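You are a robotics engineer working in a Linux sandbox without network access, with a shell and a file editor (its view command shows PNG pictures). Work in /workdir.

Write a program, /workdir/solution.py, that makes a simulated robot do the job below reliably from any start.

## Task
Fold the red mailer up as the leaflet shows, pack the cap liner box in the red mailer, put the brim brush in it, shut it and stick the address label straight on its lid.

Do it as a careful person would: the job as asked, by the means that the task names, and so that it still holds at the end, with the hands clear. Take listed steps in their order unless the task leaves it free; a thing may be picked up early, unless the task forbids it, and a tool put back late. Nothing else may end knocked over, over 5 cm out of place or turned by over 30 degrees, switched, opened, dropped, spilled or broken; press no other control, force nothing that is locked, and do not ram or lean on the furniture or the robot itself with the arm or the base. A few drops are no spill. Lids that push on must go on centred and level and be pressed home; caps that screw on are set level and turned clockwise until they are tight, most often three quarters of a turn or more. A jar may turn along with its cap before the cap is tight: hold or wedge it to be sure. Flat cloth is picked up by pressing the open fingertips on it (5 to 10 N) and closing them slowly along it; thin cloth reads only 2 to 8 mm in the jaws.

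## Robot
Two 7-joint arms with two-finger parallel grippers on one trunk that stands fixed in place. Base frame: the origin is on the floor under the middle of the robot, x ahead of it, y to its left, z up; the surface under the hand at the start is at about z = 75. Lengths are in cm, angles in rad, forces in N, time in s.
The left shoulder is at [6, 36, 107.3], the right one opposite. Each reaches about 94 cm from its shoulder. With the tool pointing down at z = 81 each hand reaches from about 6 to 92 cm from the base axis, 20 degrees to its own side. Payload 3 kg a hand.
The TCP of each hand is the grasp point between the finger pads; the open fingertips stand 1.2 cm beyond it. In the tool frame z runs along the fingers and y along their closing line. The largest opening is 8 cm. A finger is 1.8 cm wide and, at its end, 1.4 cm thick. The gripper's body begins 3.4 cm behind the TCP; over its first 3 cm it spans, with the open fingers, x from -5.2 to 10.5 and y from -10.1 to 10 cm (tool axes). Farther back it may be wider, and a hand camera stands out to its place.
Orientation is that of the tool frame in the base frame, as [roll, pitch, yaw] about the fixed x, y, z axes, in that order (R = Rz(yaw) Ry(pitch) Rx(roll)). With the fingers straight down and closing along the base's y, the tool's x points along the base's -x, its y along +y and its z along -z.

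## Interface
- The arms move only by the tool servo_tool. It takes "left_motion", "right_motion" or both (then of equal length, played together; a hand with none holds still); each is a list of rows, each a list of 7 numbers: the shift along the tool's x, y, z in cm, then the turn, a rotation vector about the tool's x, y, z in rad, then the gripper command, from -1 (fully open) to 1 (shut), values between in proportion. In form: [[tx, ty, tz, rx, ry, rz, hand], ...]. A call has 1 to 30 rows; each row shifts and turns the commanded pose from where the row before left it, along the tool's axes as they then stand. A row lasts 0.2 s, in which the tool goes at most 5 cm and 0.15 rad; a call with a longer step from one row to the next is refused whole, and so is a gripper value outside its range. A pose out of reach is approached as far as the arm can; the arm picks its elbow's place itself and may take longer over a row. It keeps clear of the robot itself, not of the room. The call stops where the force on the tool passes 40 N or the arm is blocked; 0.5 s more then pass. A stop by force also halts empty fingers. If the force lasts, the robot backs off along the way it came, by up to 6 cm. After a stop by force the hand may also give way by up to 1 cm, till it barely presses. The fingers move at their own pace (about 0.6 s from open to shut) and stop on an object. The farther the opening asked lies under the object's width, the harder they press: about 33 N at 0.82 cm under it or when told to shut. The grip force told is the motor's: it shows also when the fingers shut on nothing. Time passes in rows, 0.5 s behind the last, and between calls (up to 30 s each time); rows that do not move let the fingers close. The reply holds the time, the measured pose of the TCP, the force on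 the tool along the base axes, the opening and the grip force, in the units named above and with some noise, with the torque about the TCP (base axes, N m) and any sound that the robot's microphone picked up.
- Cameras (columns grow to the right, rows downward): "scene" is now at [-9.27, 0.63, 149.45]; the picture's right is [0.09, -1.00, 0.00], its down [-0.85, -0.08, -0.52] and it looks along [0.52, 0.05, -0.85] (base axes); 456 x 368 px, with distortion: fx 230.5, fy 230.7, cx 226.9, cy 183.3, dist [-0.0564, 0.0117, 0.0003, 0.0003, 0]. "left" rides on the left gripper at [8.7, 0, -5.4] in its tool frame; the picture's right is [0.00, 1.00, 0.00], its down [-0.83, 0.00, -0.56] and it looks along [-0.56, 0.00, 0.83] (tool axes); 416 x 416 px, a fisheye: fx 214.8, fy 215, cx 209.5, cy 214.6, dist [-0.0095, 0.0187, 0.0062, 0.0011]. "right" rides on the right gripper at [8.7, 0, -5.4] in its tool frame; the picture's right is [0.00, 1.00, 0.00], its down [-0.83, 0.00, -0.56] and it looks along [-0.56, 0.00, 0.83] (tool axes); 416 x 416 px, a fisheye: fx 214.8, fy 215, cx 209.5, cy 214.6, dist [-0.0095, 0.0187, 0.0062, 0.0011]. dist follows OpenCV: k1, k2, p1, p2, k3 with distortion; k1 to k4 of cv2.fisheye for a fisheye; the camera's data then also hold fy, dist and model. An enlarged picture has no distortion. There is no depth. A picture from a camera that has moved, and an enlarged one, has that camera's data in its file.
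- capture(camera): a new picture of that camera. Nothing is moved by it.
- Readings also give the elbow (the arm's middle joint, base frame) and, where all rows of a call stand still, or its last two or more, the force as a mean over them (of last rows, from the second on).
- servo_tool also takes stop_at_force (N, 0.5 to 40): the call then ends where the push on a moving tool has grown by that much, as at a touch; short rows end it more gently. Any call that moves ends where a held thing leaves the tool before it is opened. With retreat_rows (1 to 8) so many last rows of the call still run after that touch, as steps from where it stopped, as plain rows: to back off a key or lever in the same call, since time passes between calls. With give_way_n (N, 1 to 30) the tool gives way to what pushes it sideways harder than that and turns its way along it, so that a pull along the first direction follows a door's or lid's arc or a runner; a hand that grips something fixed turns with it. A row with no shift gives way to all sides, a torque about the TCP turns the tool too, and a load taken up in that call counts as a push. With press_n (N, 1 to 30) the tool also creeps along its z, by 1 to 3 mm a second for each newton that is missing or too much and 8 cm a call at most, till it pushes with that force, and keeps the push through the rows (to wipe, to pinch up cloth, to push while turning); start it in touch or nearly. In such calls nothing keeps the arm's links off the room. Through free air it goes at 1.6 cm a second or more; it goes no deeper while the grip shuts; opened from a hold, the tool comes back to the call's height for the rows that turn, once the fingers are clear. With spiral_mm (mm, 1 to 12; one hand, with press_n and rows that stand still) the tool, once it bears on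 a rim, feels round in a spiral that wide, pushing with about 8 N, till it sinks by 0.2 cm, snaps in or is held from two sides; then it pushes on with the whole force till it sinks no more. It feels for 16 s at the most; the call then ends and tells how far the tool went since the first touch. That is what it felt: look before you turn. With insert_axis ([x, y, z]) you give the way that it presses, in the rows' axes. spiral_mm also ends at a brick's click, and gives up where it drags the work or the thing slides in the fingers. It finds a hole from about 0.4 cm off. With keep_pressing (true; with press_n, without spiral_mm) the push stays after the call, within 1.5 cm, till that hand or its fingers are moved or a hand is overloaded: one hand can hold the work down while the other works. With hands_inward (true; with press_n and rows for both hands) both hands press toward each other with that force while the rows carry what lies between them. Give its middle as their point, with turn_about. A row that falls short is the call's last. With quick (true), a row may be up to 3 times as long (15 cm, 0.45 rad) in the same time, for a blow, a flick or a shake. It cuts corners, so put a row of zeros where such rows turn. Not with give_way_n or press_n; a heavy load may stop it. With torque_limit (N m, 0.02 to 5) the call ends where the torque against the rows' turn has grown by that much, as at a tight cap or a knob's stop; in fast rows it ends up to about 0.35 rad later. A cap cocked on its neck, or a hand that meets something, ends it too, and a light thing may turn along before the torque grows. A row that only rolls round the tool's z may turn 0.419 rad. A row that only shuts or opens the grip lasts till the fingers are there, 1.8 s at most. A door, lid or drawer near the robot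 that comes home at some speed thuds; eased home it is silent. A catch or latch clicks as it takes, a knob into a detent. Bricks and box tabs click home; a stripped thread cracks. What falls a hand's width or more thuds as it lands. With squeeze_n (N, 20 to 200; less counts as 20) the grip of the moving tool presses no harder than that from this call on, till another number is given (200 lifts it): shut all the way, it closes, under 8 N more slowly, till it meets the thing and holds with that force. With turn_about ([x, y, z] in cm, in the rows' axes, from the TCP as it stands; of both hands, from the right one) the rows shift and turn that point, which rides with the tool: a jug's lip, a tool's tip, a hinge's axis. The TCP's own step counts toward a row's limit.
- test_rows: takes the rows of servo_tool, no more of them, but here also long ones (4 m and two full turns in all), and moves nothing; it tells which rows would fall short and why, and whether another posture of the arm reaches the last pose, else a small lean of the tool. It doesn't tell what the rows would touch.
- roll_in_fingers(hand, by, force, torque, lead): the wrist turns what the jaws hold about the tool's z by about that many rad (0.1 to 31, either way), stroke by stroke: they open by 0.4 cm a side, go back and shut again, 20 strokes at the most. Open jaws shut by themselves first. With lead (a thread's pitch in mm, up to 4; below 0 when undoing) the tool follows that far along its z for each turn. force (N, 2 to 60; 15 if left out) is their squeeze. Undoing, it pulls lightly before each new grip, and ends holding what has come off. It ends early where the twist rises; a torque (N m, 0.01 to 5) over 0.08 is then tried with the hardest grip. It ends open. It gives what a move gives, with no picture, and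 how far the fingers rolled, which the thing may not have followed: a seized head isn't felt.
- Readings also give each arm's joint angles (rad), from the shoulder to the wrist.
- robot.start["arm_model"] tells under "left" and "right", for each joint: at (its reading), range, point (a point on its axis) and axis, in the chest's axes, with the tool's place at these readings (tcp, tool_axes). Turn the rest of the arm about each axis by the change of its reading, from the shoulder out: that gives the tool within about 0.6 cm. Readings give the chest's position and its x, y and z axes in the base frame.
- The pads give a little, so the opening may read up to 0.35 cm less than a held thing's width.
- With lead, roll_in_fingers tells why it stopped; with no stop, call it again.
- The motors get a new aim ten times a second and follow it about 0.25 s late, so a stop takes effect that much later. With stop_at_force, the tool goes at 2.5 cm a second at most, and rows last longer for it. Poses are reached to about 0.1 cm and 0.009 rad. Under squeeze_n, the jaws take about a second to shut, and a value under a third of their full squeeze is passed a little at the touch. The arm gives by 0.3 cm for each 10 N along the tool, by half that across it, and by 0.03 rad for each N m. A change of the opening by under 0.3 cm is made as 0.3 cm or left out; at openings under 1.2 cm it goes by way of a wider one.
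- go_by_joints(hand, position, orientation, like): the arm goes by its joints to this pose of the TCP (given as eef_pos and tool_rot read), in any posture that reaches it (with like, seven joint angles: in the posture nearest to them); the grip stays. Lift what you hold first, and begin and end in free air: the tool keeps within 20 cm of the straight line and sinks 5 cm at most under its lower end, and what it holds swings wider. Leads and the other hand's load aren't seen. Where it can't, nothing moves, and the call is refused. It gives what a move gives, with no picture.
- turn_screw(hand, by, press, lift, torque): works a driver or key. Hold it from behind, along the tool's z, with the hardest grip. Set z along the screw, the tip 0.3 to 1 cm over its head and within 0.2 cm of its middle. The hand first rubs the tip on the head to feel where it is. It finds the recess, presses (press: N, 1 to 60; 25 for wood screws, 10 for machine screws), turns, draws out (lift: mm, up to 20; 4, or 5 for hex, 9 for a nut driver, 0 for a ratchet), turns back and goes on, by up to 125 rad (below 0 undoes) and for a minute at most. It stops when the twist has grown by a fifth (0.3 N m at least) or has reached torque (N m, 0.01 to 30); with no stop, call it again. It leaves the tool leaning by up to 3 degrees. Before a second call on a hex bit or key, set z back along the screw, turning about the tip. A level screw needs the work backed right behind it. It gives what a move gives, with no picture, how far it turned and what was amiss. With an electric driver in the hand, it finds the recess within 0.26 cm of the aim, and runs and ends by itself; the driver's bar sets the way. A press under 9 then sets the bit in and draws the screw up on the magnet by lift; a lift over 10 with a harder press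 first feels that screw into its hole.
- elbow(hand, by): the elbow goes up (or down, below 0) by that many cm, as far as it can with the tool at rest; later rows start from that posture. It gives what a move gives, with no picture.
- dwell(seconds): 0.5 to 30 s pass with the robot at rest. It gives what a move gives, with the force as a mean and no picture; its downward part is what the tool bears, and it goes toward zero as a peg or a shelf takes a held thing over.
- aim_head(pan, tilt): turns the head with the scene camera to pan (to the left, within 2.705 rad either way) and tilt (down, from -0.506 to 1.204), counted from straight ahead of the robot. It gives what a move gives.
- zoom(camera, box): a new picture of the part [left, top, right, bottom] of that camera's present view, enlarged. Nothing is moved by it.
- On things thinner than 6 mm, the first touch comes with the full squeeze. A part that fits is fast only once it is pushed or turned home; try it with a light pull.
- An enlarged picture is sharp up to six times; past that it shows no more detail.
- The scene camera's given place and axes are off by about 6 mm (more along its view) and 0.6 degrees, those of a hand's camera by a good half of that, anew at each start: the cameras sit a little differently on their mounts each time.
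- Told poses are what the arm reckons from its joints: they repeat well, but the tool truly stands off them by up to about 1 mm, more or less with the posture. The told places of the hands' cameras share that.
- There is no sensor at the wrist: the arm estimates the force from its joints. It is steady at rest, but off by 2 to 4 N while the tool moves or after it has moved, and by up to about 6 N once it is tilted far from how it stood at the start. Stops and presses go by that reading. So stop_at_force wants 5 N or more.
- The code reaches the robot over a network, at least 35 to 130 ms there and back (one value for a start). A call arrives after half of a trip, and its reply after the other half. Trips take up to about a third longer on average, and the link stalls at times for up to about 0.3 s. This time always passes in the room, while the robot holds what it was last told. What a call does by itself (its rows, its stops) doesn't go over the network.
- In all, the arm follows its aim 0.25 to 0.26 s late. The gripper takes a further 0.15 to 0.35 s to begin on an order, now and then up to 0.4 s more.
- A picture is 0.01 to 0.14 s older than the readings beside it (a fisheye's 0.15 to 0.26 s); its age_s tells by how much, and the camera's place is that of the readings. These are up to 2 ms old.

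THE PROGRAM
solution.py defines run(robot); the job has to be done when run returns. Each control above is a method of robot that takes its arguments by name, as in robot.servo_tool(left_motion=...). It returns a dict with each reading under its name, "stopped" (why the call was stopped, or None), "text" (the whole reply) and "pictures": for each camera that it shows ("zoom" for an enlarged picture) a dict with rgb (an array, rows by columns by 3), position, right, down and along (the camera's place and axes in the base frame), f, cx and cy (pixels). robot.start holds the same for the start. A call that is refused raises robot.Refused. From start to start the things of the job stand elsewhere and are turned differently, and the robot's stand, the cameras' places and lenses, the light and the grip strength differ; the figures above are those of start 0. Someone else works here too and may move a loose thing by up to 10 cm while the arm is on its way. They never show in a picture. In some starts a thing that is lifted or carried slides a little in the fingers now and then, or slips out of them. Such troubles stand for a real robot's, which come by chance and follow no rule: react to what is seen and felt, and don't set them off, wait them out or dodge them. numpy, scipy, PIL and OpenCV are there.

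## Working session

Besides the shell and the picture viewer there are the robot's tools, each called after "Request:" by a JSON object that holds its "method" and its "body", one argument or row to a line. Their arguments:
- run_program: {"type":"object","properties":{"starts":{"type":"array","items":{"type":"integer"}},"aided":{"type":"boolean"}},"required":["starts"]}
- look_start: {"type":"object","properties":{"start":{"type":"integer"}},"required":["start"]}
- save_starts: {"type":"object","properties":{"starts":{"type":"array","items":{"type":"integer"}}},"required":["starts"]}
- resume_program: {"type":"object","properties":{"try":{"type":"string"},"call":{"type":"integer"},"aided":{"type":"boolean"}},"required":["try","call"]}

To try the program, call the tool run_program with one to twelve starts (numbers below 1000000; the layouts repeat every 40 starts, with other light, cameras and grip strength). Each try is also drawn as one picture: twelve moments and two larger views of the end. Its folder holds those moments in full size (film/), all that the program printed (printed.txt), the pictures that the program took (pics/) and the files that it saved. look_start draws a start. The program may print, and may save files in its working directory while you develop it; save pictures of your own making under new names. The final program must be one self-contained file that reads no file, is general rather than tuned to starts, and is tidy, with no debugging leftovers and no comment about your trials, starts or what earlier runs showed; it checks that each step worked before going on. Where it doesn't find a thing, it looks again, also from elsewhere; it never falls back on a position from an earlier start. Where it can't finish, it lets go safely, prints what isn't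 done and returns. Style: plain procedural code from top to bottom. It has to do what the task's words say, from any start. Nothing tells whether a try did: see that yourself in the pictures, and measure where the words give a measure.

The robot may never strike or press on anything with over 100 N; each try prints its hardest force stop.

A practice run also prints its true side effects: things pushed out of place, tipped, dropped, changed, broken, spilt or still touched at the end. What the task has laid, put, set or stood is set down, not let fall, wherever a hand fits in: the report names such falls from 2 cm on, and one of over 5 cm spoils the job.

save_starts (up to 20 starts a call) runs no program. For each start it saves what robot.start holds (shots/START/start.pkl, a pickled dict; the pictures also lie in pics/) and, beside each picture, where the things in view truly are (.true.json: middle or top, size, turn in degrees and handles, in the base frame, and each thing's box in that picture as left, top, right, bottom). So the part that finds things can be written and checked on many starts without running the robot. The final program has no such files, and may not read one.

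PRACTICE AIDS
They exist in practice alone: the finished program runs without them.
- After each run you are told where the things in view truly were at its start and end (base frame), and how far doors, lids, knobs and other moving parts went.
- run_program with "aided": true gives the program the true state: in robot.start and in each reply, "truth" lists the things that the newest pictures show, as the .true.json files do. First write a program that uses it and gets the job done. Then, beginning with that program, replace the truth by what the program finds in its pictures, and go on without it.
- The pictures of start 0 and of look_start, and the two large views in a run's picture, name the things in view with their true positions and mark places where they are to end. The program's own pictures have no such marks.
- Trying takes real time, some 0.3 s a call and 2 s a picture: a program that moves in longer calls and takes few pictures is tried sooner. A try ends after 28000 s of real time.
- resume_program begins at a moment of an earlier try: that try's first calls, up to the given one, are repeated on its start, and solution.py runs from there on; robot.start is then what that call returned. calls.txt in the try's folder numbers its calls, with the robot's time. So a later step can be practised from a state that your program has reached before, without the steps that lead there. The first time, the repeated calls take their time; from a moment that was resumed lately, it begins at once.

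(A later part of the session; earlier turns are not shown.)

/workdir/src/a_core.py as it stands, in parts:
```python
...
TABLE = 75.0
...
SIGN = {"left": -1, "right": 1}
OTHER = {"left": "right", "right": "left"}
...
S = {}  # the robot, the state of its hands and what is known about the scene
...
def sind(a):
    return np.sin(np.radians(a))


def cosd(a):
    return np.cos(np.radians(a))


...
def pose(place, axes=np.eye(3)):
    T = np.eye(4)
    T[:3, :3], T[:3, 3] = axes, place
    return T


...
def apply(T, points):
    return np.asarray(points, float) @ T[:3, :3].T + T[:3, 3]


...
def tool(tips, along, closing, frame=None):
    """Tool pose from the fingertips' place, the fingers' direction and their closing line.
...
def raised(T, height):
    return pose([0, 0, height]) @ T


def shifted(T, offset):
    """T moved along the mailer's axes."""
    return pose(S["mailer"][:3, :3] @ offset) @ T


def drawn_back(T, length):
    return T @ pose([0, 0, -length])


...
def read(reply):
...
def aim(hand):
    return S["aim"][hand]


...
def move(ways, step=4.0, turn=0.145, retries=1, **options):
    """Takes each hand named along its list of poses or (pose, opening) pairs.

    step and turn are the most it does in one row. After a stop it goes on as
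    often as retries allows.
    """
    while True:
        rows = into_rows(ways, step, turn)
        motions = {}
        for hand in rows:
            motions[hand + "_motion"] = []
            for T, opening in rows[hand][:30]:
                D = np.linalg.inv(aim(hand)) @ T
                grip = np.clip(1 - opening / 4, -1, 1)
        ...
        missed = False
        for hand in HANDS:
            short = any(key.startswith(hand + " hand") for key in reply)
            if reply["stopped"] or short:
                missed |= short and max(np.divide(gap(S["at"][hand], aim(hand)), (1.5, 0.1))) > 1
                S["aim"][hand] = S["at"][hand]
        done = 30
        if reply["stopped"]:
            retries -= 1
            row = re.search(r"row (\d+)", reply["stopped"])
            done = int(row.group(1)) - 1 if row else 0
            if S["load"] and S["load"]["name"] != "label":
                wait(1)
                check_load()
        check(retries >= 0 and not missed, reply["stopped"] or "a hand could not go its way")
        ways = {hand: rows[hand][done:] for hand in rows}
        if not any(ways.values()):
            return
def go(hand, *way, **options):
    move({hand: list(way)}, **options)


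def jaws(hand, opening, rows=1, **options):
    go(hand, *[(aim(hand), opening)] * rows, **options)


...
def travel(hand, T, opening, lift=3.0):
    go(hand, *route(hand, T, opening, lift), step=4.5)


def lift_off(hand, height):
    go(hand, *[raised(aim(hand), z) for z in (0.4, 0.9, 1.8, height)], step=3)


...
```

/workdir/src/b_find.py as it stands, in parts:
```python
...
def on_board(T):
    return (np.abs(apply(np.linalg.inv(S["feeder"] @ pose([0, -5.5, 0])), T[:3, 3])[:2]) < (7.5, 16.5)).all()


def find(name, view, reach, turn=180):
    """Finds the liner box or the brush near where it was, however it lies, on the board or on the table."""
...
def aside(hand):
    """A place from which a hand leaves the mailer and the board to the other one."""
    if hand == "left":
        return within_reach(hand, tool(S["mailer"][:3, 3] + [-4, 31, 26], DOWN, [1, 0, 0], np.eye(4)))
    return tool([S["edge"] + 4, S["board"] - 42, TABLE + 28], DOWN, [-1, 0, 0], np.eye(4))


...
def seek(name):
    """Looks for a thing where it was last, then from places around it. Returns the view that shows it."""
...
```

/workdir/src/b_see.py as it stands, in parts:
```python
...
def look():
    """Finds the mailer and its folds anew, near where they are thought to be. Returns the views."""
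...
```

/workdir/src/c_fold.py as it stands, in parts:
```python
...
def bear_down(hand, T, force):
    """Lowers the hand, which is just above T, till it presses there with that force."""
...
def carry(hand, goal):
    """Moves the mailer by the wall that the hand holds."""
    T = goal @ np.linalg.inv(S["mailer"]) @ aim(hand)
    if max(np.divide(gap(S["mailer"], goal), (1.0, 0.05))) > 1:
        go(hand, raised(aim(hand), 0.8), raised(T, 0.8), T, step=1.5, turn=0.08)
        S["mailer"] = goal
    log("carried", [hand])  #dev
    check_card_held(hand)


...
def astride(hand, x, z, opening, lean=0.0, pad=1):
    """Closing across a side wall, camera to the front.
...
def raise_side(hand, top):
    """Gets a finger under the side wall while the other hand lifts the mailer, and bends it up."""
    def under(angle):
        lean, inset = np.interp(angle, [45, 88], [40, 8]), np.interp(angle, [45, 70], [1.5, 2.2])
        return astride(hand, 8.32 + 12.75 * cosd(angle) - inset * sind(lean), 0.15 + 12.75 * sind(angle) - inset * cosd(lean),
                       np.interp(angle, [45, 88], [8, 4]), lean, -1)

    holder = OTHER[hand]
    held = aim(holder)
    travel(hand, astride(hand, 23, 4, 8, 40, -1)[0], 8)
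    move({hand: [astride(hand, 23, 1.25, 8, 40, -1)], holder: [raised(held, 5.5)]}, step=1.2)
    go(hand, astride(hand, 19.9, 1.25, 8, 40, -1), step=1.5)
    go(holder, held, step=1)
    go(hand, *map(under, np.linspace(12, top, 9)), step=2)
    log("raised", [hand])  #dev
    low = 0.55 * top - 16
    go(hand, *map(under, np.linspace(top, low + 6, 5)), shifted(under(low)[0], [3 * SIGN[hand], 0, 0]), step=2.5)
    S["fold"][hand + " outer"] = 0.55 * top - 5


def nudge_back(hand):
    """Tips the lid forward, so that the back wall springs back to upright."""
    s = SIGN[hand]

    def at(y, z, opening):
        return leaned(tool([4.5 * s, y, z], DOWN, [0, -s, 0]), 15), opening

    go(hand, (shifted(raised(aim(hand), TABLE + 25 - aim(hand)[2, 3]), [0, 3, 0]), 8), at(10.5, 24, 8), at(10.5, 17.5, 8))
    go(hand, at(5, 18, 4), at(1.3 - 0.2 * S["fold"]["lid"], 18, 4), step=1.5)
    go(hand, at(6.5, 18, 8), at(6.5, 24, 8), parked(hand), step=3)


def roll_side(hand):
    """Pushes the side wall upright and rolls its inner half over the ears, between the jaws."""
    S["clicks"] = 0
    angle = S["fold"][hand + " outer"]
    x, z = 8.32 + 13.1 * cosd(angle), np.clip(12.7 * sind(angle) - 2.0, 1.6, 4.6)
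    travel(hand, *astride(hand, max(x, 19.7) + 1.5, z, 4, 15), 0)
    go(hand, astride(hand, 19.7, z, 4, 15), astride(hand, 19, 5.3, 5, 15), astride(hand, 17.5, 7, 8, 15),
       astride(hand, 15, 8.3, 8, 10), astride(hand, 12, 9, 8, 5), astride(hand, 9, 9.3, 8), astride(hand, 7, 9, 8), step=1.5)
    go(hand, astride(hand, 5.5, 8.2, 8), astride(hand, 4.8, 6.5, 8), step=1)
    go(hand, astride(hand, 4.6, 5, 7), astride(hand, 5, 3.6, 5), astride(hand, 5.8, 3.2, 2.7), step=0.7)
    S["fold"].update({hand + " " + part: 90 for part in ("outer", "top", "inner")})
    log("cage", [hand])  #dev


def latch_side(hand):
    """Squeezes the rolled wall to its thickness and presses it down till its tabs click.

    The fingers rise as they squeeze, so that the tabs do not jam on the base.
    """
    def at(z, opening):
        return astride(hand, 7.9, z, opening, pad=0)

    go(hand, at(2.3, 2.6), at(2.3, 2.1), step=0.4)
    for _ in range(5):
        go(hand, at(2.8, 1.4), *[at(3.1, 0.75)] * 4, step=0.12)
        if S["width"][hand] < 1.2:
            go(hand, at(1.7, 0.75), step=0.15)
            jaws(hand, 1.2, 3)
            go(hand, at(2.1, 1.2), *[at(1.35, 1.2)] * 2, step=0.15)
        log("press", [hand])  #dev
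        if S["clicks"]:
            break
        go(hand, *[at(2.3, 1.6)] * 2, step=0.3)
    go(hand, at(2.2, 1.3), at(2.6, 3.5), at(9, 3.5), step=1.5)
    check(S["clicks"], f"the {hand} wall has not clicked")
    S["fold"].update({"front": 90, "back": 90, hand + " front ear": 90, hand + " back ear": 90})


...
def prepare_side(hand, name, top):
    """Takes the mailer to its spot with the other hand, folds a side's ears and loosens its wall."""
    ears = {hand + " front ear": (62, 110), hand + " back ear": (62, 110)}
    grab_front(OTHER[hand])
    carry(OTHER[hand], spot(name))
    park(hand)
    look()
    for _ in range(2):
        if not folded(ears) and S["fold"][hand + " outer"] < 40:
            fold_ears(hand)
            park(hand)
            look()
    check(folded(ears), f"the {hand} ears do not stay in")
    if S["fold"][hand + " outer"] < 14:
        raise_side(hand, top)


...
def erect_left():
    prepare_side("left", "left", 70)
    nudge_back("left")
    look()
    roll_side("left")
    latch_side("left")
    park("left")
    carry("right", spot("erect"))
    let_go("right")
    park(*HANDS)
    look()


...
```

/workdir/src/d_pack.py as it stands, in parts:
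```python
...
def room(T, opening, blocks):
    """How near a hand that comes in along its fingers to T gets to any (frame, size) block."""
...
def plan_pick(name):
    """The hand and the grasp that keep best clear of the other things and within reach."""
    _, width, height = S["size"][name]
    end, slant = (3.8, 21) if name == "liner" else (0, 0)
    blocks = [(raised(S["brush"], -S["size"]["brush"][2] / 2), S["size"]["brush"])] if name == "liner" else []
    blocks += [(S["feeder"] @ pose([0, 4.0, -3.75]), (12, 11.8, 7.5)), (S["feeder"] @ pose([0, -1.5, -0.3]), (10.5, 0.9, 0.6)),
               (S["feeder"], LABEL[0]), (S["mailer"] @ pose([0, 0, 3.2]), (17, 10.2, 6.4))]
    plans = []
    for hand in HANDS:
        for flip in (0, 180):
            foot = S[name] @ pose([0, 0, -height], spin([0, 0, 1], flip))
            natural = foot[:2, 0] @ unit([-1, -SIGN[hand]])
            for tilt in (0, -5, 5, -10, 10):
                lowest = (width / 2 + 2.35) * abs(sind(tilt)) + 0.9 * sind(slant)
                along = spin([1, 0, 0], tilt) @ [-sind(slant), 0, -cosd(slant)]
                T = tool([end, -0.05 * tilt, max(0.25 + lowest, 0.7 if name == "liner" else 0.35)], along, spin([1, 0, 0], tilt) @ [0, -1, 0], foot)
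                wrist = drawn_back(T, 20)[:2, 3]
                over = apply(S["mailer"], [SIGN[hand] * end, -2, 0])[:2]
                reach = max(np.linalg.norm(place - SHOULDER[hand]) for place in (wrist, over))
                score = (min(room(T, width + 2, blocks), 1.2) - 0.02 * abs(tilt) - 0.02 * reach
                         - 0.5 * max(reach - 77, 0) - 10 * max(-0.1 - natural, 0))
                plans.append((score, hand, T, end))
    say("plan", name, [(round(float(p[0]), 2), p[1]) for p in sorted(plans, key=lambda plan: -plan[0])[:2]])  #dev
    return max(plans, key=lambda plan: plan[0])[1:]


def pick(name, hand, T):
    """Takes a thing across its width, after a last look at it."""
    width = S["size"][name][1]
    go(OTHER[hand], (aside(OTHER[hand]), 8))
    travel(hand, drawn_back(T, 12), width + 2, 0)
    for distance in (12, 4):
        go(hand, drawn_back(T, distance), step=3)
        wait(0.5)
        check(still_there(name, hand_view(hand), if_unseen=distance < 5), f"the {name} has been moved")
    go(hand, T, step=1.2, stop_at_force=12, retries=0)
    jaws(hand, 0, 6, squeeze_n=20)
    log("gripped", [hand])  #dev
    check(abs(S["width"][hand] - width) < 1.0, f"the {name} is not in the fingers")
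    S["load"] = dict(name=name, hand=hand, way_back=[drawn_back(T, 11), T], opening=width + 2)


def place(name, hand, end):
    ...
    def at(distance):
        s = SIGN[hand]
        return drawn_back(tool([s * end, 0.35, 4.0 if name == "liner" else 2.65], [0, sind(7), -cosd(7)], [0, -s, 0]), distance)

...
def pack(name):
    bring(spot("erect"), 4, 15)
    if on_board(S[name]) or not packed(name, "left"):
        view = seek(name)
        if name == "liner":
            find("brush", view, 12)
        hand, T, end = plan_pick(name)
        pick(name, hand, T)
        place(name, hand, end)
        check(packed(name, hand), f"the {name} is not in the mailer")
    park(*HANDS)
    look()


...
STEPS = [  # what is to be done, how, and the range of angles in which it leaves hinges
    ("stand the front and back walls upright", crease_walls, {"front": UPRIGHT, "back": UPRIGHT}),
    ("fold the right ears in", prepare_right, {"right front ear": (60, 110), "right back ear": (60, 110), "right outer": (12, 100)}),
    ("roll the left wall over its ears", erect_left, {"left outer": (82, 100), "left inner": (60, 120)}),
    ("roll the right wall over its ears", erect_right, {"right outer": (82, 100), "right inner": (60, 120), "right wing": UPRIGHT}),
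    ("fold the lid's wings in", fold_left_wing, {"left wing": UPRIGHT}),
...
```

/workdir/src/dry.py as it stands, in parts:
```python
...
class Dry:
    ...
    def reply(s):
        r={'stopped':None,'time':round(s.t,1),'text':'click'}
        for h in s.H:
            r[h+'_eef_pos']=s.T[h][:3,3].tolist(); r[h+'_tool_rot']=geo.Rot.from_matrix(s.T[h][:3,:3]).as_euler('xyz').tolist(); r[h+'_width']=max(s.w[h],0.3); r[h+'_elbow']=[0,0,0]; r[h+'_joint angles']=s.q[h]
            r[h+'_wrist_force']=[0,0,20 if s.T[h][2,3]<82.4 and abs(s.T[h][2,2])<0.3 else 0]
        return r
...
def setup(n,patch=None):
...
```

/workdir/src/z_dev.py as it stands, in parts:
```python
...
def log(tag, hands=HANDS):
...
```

```bash
cd /workdir; cat > /tmp/pp.py <<'E'
import sys; sys.path.insert(0,'/workdir/dev'); sys.path.insert(0,'/workdir/src')
import dry, numpy as np
for n in (0,1,5,6,13,21,39):
    g,D=dry.setup(n); S=g['S']; S.update(at={},force={},width={},elbow={},swivel={},clicks=0); g['survey'](); S['mailer']=g['spot']('erect')
    R=[]; room=g['room']
    def rr(T,o,b): v=room(T,o,b); R.append((round(v,1),[round(room(T,o,[x]),1) for x in b])); return v
    g['room']=rr; h,T,e=g['plan_pick']('liner')
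    print(n,h,'tilt',round(np.degrees(np.arcsin(T[2,1]))),[r[0] for r in R[:10]],R[0][1])
E
python /tmp/pp.py; grep -h "^\[gripped" runs/08[56]*/log.txt | awk '{print $4,$5}' | tr '\n' ' '
```

```text
0 left tilt 10 [np.float64(-1.1), np.float64(-1.7), np.float64(-0.4), np.float64(-2.3), np.float64(0.3), np.float64(-1.1), np.float64(-0.4), np.float64(-1.7), np.float64(0.3), np.float64(-2.3)] [np.float64(1.3), np.float64(-1.1), np.float64(0.2), np.float64(1.0), np.float64(27.5)]
1 left tilt 10 [np.float64(-1.1), np.float64(-1.7), np.float64(-0.4), np.float64(-2.3), np.float64(0.3), np.float64(-1.1), np.float64(-0.4), np.float64(-1.7), np.float64(0.3), np.float64(-2.3)] [np.float64(1.2), np.float64(-1.1), np.float64(0.3), np.float64(1.0), np.float64(28.6)]
5 left tilt 10 [np.float64(-1.0), np.float64(-1.7), np.float64(-0.3), np.float64(-2.3), np.float64(0.4), np.float64(-1.0), np.float64(-0.3), np.float64(-1.7), np.float64(0.4), np.float64(-2.3)] [np.float64(1.2), np.float64(-1.0), np.float64(0.2), np.float64(1.1), np.float64(27.7)]
6 right tilt 10 [np.float64(-1.1), np.float64(-1.7), np.float64(-0.4), np.float64(-2.3), np.float64(0.3), np.float64(-1.1), np.float64(-0.4), np.float64(-1.7), np.float64(0.3), np.float64(-2.3)] [np.float64(1.3), np.float64(-1.1), np.float64(0.2), np.float64(1.2), np.float64(20.8)]
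13 left tilt -10 [np.float64(-1.0), np.float64(-1.7), np.float64(-0.3), np.float64(-2.2), np.float64(0.4), np.float64(-1.0), np.float64(-0.3), np.float64(-1.7), np.float64(0.4), np.float64(-2.2)] [np.float64(1.3), np.float64(-1.0), np.float64(0.2), np.float64(1.1), np.float64(19.3)]
21 right tilt -10 [np.float64(-1.0), np.float64(-1.7), np.float64(-0.3), np.float64(-2.3), np.float64(0.4), np.float64(-1.0), np.float64(-0.3), np.float64(-1.7), np.float64(0.4), np.float64(-2.3)] [np.float64(1.3), np.float64(-1.0), np.float64(0.2), np.float64(1.1), np.float64(31.3)]
39 left tilt -10 [np.float64(-1.0), np.float64(-1.7), np.float64(-0.3), np.float64(-2.2), np.float64(0.4), np.float64(-1.0), np.float64(-0.3), np.float64(-1.7), np.float64(0.4), np.float64(-2.2)] [np.float64(1.3), np.float64(-1.0), np.float64(0.2), np.float64(1.1), np.float64(19.7)]
f[-1,2,-0] w4.38 f[1,-1,1] w2.88 f[-0,-2,1] w4.35 f[0,-1,0] w3.13 f[1,-0,-0] w4.38 f[1,1,-1] w3.14 f[-1,0,1] w4.38 f[0,-0,1] w3.15 f[-0,1,-0] w4.37 f[-0,2,-1] w0.0 f[2,0,12] w2.38 f[1,1,1] w2.86 f[-1,-0,1] w4.37 f[-0,0,2] w3.11 f[1,0,1] w4.4 f[2,0,-1] w3.15 f[2,-2,8] w0.0 f[2,0,-0] w4.34 f[1,0,1] w3.13 f[1,-1,0] w4.38 f[-1,0,1] w3.14 f[-0,1,1] w4.38 f[-1,2,1] w3.15 f[-1,0,1] w4.36 f[1,-1,1] w3.15 f[-1,-2,1] w4.39 f[-1,-0,1] w3.1 f[-1,-1,-1] w4.37 f[0,-1,-1] w3.16 f[-1,-1,0] w4.34 f[-2,-0,1] w3.12 f[1,-1,1] w4.37 f[-1,-1,-1] w3.15 f[2,-1,1] w4.33 f[1,1,3] w3.14 f[0,-1,2] w4.4 f[-1,-1,1] w3.14 f[-0,0,1] w3.14 f[0,1,-0] w4.37 f[0,1,-1] w3.11 f[-2,0,1] w4.39 f[0,-0,0] w3.13 
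```

```bash
cd /workdir; python - <<'E'
p='src/a_core.py'; s=open(p).read()
s=s.replace('''    step and turn are the most it does in one row. After a stop it goes on as
    often as retries allows.
''','''    step and turn are the most it does in one row. After a stop it goes on as often
    as retries allows; a flap that springs out of the jaws counts for little.
''')
s=s.replace("            retries -= 1\n",'''            retries -= 0.2 if "left the tool" in reply["stopped"] and lenient() else 1
''')
open(p,'w').write(s)
p='src/c_fold.py'; s=open(p).read()
s=s.replace("go(hand, raised(aim(hand), 0.8), raised(T, 0.8), T, step=1.5, turn=0.08)","go(hand, raised(aim(hand), 0.8), *[raised(T, z) for z in (0.8, 0.45, 0.28, 0.14, 0)], step=1.5, turn=0.08)")
s=s.replace('''    S["fold"][hand + " outer"] = 0.55 * top - 5
''','''    S["fold"].update({hand + " outer": 0.55 * top - 5, "back": 76})
''')
s=s.replace('''    go(hand, (shifted(raised(aim(hand), TABLE + 25 - aim(hand)[2, 3]), [0, 3, 0]), 8), at(10.5, 24, 8), at(10.5, 17.5, 8))
''','''    edge = 5.3 + 21.2 * cosd(S["fold"]["back"])
    go(hand, (shifted(raised(aim(hand), TABLE + 25 - aim(hand)[2, 3]), [0, 3, 0]), 8), at(edge, 24, 8), at(edge, 17.5, 8))
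''')
s=s.replace('''    nudge_back("left")
    look()
''','''    if S["fold"]["back"] < 83:
        nudge_back("left")
    look()
''')
a=s.index("def roll_side"); b=s.index("def latch_side")
s=s[:a]+'''def roll_side(hand):
    """Pushes the side wall upright and rolls its inner half over the ears, between the jaws.

    A wall that has been rolled before ducks under the inner finger, so the outer one pushes it.
    """
    def through(*points):
        return [astride(hand, *point) for point in points]

    S["clicks"] = 0
    angle = S["fold"][hand + " outer"]
    x, z = 8.32 + 13.1 * cosd(angle), np.clip(12.7 * sind(angle) - 2.0, 1.6, 4.6)
    travel(hand, *astride(hand, max(x, 19.7) + 1.5, z, 4, 15), 0)
    go(hand, *through((19.7, z, 4, 15), (19, 5.3, 5, 15), (17.5, 7, 8, 15), (15, 8.3, 8, 10), (12, 9, 8, 5)), step=1.5)
    if S["fold"][hand + " top"] + S["fold"][hand + " inner"] < 45:
        go(hand, *through((9, 9.3, 8), (7, 9, 8), (5.5, 8.2, 8), (4.8, 6.5, 8)), step=1.2)
        go(hand, *through((4.6, 5, 7), (5, 3.6, 5), (5.8, 3.2, 2.7)), step=0.7)
    else:
        go(hand, *through((9, 9.3, 8, 30), (6, 9, 8, 36), (4.4, 8.4, 6.3, 36), (4.4, 6.2, 5, 20)), step=1)
        go(hand, *through((4.6, 5, 4.4, 8), (5, 3.6, 3.8), (5.8, 3.2, 2.7)), step=0.7)
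    S["fold"].update({hand + " " + part: 90 for part in ("outer", "top", "inner")})
    log("cage", [hand])  #dev


'''+s[b:]
open(p,'w').write(s)

p='src/d_pack.py'; s=open(p).read()
s=s.replace('''    jaws(hand, 0, 6, squeeze_n=20)
''','''    go(hand, (raised(T, -0.1), width + 0.8), raised(T, -0.25))
    jaws(hand, 0, 6, squeeze_n=20)
''')
s=s.replace('4.0 if name == "liner" else 2.65','3.8 if name == "liner" else 2.45')
s=s.replace('''                score = (min(room(T, width + 2, blocks), 1.2) - 0.02 * abs(tilt) - 0.02 * reach
                         - 0.5 * max(reach - 77, 0) - 10 * max(-0.1 - natural, 0))
                plans.append((score, hand, T, end))
''','''                clear = room(T, width + 2, blocks)
                score = min(clear, 1.2) - 0.02 * abs(tilt) - 0.02 * reach - 0.5 * max(reach - 77, 0) - 10 * max(-0.1 - natural, 0)
                plans.append((score, hand, T, end, clear))
''')
s=s.replace('''"""The hand and the grasp that keep best clear of the other things and within reach."""''','''"""The hand and the grasp that keep best clear of the other things, the grasp's place along the thing, and its clearance."""''')
s=s.replace("[(round(float(p[0]), 2), p[1]) for p","[(round(float(p[0]), 2), p[1], round(float(p[4]), 2)) for p")
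s=s.replace('''def pick(name, hand, T):''','''def drag(name, hand, ahead):
    """Slides a thing under the fingertips till it lies that far ahead of the label on the feeder."""
    top = pose(S[name][:3, 3], S["feeder"][:3, :3])
    T = max((tool([0, -0.4, 0.25], [0, sind(15), -cosd(15)], [s, 0, 0], top) for s in (-1, 1)),
            key=lambda T: T[:2, 0] @ [-1, -SIGN[hand]])
    distance = ahead + apply(np.linalg.inv(S["feeder"]), top[:3, 3])[1]
    go(OTHER[hand], (aside(OTHER[hand]), 8))
    travel(hand, drawn_back(T, 10), 3.5, 0)
    go(hand, drawn_back(T, 1), step=2)
    bear_down(hand, T, 8)
    go(hand, pose(-distance * top[:3, 1]) @ aim(hand), step=0.5)
    lift_off(hand, 10)


def pick(name, hand, T):''')
s=s.replace('''        view = seek(name)
        if name == "liner":
            find("brush", view, 12)
        hand, T, end = plan_pick(name)
''','''        for _ in range(2):
            view = seek(name)
            if name == "liner":
                find("brush", view, 12)
            hand, T, end, clearance = plan_pick(name)
            if clearance > -0.05 or not on_board(S[name]):
                break
            drag(name, hand, 11.3 if name == "liner" else 16)
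''')
open(p,'w').write(s)
E
cat > /tmp/x1.py <<'E'
REPLAY=("086_start91",205)
def lenient(): return S["call"]>205
_roll=roll_side
def roll_side(hand):
    if S["call"]>205: return _roll(hand)
    S["clicks"]=0
    for k in range(3): go(hand,astride(hand,5.8,3.2,2.7),step=99,turn=9)
    go(hand,astride(hand,5.8,3.2,2.7)); S["fold"].update({hand + " " + part: 90 for part in ("outer", "top", "inner")})
_el=erect_left
STEPS[3:]=[]
E
sed -n '182,188p' runs/086_start91/calls.txt; cd src; ./mk /tmp/x1.py
```

```text
182 308.2 s servo_tool
183 311.7 s servo_tool
184 313.1 s servo_tool
185 315.0 s servo_tool
186 317.7 s servo_tool
187 318.8 s servo_tool
188 320.3 s servo_tool
```

```bash
cd /workdir; ls src; wc -l src/*.py; cat /tmp/x1.py; grep -n "lenient" -r src
```

```text
a_core.py
b_find.py
b_see.py
c_fold.py
d_pack.py
dry.py
mk
mkfinal
y_truth.py
z_dev.py
  251 src/a_core.py
  186 src/b_find.py
  394 src/b_see.py
  602 src/c_fold.py
  319 src/d_pack.py
  105 src/dry.py
   70 src/y_truth.py
  137 src/z_dev.py
 2064 total
REPLAY=("086_start91",205)
def lenient(): return S["call"]>205
_roll=roll_side
def roll_side(hand):
    if S["call"]>205: return _roll(hand)
    S["clicks"]=0
    for k in range(3): go(hand,astride(hand,5.8,3.2,2.7),step=99,turn=9)
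    go(hand,astride(hand,5.8,3.2,2.7)); S["fold"].update({hand + " " + part: 90 for part in ("outer", "top", "inner")})
_el=erect_left
STEPS[3:]=[]
src/a_core.py:192:            retries -= 0.2 if "left the tool" in reply["stopped"] and lenient() else 1
```

```bash
cd /workdir; cat src/a_core.py
```

```text
"""Fold the red mailer, pack the liner box and the brush, shut it and label it.

Lengths are in cm and angles in degrees unless they go to the robot. The mailer's
frame lies on the table under the middle of its base: x to the right as seen from
its front wall, y toward its lid, z up.
"""
import re
from contextlib import suppress
from itertools import product

import cv2
import numpy as np
from scipy.spatial.transform import Rotation

TABLE = 75.0
HANDS = ("left", "right")
SIGN = {"left": -1, "right": 1}
OTHER = {"left": "right", "right": "left"}
SHOULDER = {"left": np.array([6.0, 36.0]), "right": np.array([6.0, -36.0])}
DOWN = (0, 0, -1)

S = {}  # the robot, the state of its hands and what is known about the scene


class Setback(Exception):
    """A step went wrong, and may be tried again from a fresh look."""


class Unfinished(Exception):
    """The job cannot be carried on."""


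def check(condition, trouble):
    if not condition:
        raise Setback(trouble)


# ---------------------------------------------------------------- geometry

def sind(a):
    return np.sin(np.radians(a))


def cosd(a):
    return np.cos(np.radians(a))


def unit(v):
    return np.asarray(v, float) / np.linalg.norm(v)


def spin(axis, angle):
    return Rotation.from_rotvec(unit(axis) * np.radians(angle)).as_matrix()


def pose(place, axes=np.eye(3)):
    T = np.eye(4)
    T[:3, :3], T[:3, 3] = axes, place
    return T


def level(x, y, yaw, z=TABLE):
    return pose([x, y, z], spin([0, 0, 1], yaw))


def yaw_of(T):
    return np.degrees(np.arctan2(T[1, 0], T[0, 0]))


def apply(T, points):
    return np.asarray(points, float) @ T[:3, :3].T + T[:3, 3]


def between(A, B, share):
    twist = Rotation.from_matrix(A[:3, :3].T @ B[:3, :3]).as_rotvec()
    return pose(A[:3, 3] + share * (B[:3, 3] - A[:3, 3]),
                A[:3, :3] @ Rotation.from_rotvec(share * twist).as_matrix())


def gap(A, B):
    """Distance (cm) and turn (rad) between two poses."""
    return (np.linalg.norm(A[:3, 3] - B[:3, 3]),
            Rotation.from_matrix(A[:3, :3].T @ B[:3, :3]).magnitude())


def tool(tips, along, closing, frame=None):
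    """Tool pose from the fingertips' place, the fingers' direction and their closing line.

    All are given in the mailer's frame unless another is named. The hand's camera
    comes to lie on the side of closing x along.
    """
    z = unit(along)
    x = unit(np.cross(closing, z))
    T = pose(np.asarray(tips, float) - 1.2 * z, np.column_stack([x, np.cross(z, x), z]))
    return (S["mailer"] if frame is None else frame) @ T


def raised(T, height):
    return pose([0, 0, height]) @ T


def shifted(T, offset):
    """T moved along the mailer's axes."""
    return pose(S["mailer"][:3, :3] @ offset) @ T


def drawn_back(T, length):
    return T @ pose([0, 0, -length])


def leaned(T, angle):
    """T turned about the fingertips so that the wrist goes toward the camera's side."""
    return T @ pose([0, 0, 1.2], spin([0, 1, 0], -angle)) @ pose([0, 0, -1.2])


# ---------------------------------------------------------------- moving the hands

def read(reply):
    for hand in HANDS:
        axes = Rotation.from_euler("xyz", reply[hand + "_tool_rot"]).as_matrix()
        S["at"][hand] = pose(reply[hand + "_eef_pos"], axes)
        S["force"][hand] = np.array(reply[hand + "_wrist_force"], float)
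        S["width"][hand] = reply[hand + "_width"]
        S["swivel"][hand] = reply[hand + "_joint angles"][0]
        S["elbow"][hand] = np.array(reply[hand + "_elbow"], float)
    S["clicks"] += "click" in reply["text"]
    S["last"] = reply  #dev


def aim(hand):
    return S["aim"][hand]


def wait(seconds):
    """Rests, and draws the aim of each unloaded hand toward where that hand has settled."""
    read(S["robot"].dwell(seconds=seconds))
    for hand in HANDS:
        if np.linalg.norm(S["force"][hand]) < 4:
            S["aim"][hand] = between(aim(hand), S["at"][hand], 0.3)


def check_load():
    check(S["width"][S["load"]["hand"]] > 1, f"the {S['load']['name']} has slipped out")


def into_rows(ways, step, turn):
    """Cuts the hands' ways into equally many (pose, opening) rows."""
    last = {hand: (aim(hand), S["opening"][hand]) for hand in ways}
    rows = {hand: [] for hand in ways}
    for i in range(max(map(len, ways.values()))):
        goal = {}
        for hand, way in ways.items():
            point = way[min(i, len(way) - 1)]
            goal[hand] = point if isinstance(point, tuple) else (point, last[hand][1])
        size = max(max(np.divide(gap(last[hand][0], goal[hand][0]), (step, turn))) for hand in ways)
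        count = max(1, int(np.ceil(size - 1e-6)))
        for hand in ways:
            (A, a), (B, b) = last[hand], goal[hand]
            rows[hand] += [(between(A, B, k / count), a + (b - a) * k / count) for k in range(1, count + 1)]
        last = goal
    return rows


def move(ways, step=4.0, turn=0.145, retries=1, **options):
    """Takes each hand named along its list of poses or (pose, opening) pairs.

    step and turn are the most it does in one row. After a stop it goes on as often
    as retries allows; a flap that springs out of the jaws counts for little.
    """
    while True:
        rows = into_rows(ways, step, turn)
        motions = {}
        for hand in rows:
            motions[hand + "_motion"] = []
            for T, opening in rows[hand][:30]:
                D = np.linalg.inv(aim(hand)) @ T
                grip = np.clip(1 - opening / 4, -1, 1)
                row = [*D[:3, 3], *Rotation.from_matrix(D[:3, :3]).as_rotvec(), grip]
                motions[hand + "_motion"].append([float(v) for v in row])
                S["aim"][hand], S["opening"][hand] = T, opening
        reply = S["robot"].servo_tool(**motions, **options)
        read(reply)
        heard(reply)  #dev
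        missed = False
        for hand in HANDS:
            short = any(key.startswith(hand + " hand") for key in reply)
            if reply["stopped"] or short:
                missed |= short and max(np.divide(gap(S["at"][hand], aim(hand)), (1.5, 0.1))) > 1
                S["aim"][hand] = S["at"][hand]
        done = 30
        if reply["stopped"]:
            retries -= 0.2 if "left the tool" in reply["stopped"] and lenient() else 1
            row = re.search(r"row (\d+)", reply["stopped"])
            done = int(row.group(1)) - 1 if row else 0
            if S["load"] and S["load"]["name"] != "label":
                wait(1)
                check_load()
        check(retries >= 0 and not missed, reply["stopped"] or "a hand could not go its way")
        ways = {hand: rows[hand][done:] for hand in rows}
        if not any(ways.values()):
            return


def go(hand, *way, **options):
    move({hand: list(way)}, **options)


def jaws(hand, opening, rows=1, **options):
    go(hand, *[(aim(hand), opening)] * rows, **options)


def route(hand, T, opening, lift):
    """Up, over and down to T; a long turn goes with the camera toward the robot."""
    A = aim(hand)
    height = max(A[2, 3], T[2, 3]) + lift
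    way = [raised(A, height - A[2, 3]), raised(T, height - T[2, 3]), T]
    if gap(A, T)[1] > 1.9:
        way.insert(1, tool([*(A[:2, 3] + T[:2, 3]) / 2, height - 1.2], DOWN, [0, 1, 0], np.eye(4)))
    return [(P, opening) for P in way]


def travel(hand, T, opening, lift=3.0):
    go(hand, *route(hand, T, opening, lift), step=4.5)


def lift_off(hand, height):
    go(hand, *[raised(aim(hand), z) for z in (0.4, 0.9, 1.8, height)], step=3)


def let_go(hand, opening=3.0):
    jaws(hand, opening)
    go(hand, drawn_back(aim(hand), 5), step=3)


def within_reach(hand, T):
    """T moved toward or away from the shoulder till the arm gets there with ease."""
    out = T[:2, 3] - SHOULDER[hand]
    distance = np.linalg.norm(out)
    return pose([*(out * (np.clip(distance, 40, 75) / distance - 1)), 0]) @ T


def parked(hand, y=-5, z=21):
    """Beside the mailer and above it, with the camera looking in at it."""
    s = SIGN[hand]
    T = tool([19 * s, y, z], DOWN, [0, -s, 0], level(*S["mailer"][:2, 3], np.clip(yaw_of(S["mailer"]), -125, -55)))
    return pose([max(45 - T[0, 3], 0), 0, 0]) @ T


def park(*hands):
    move({hand: [raised(aim(hand), 4), (parked(hand), 8)] for hand in hands})
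```

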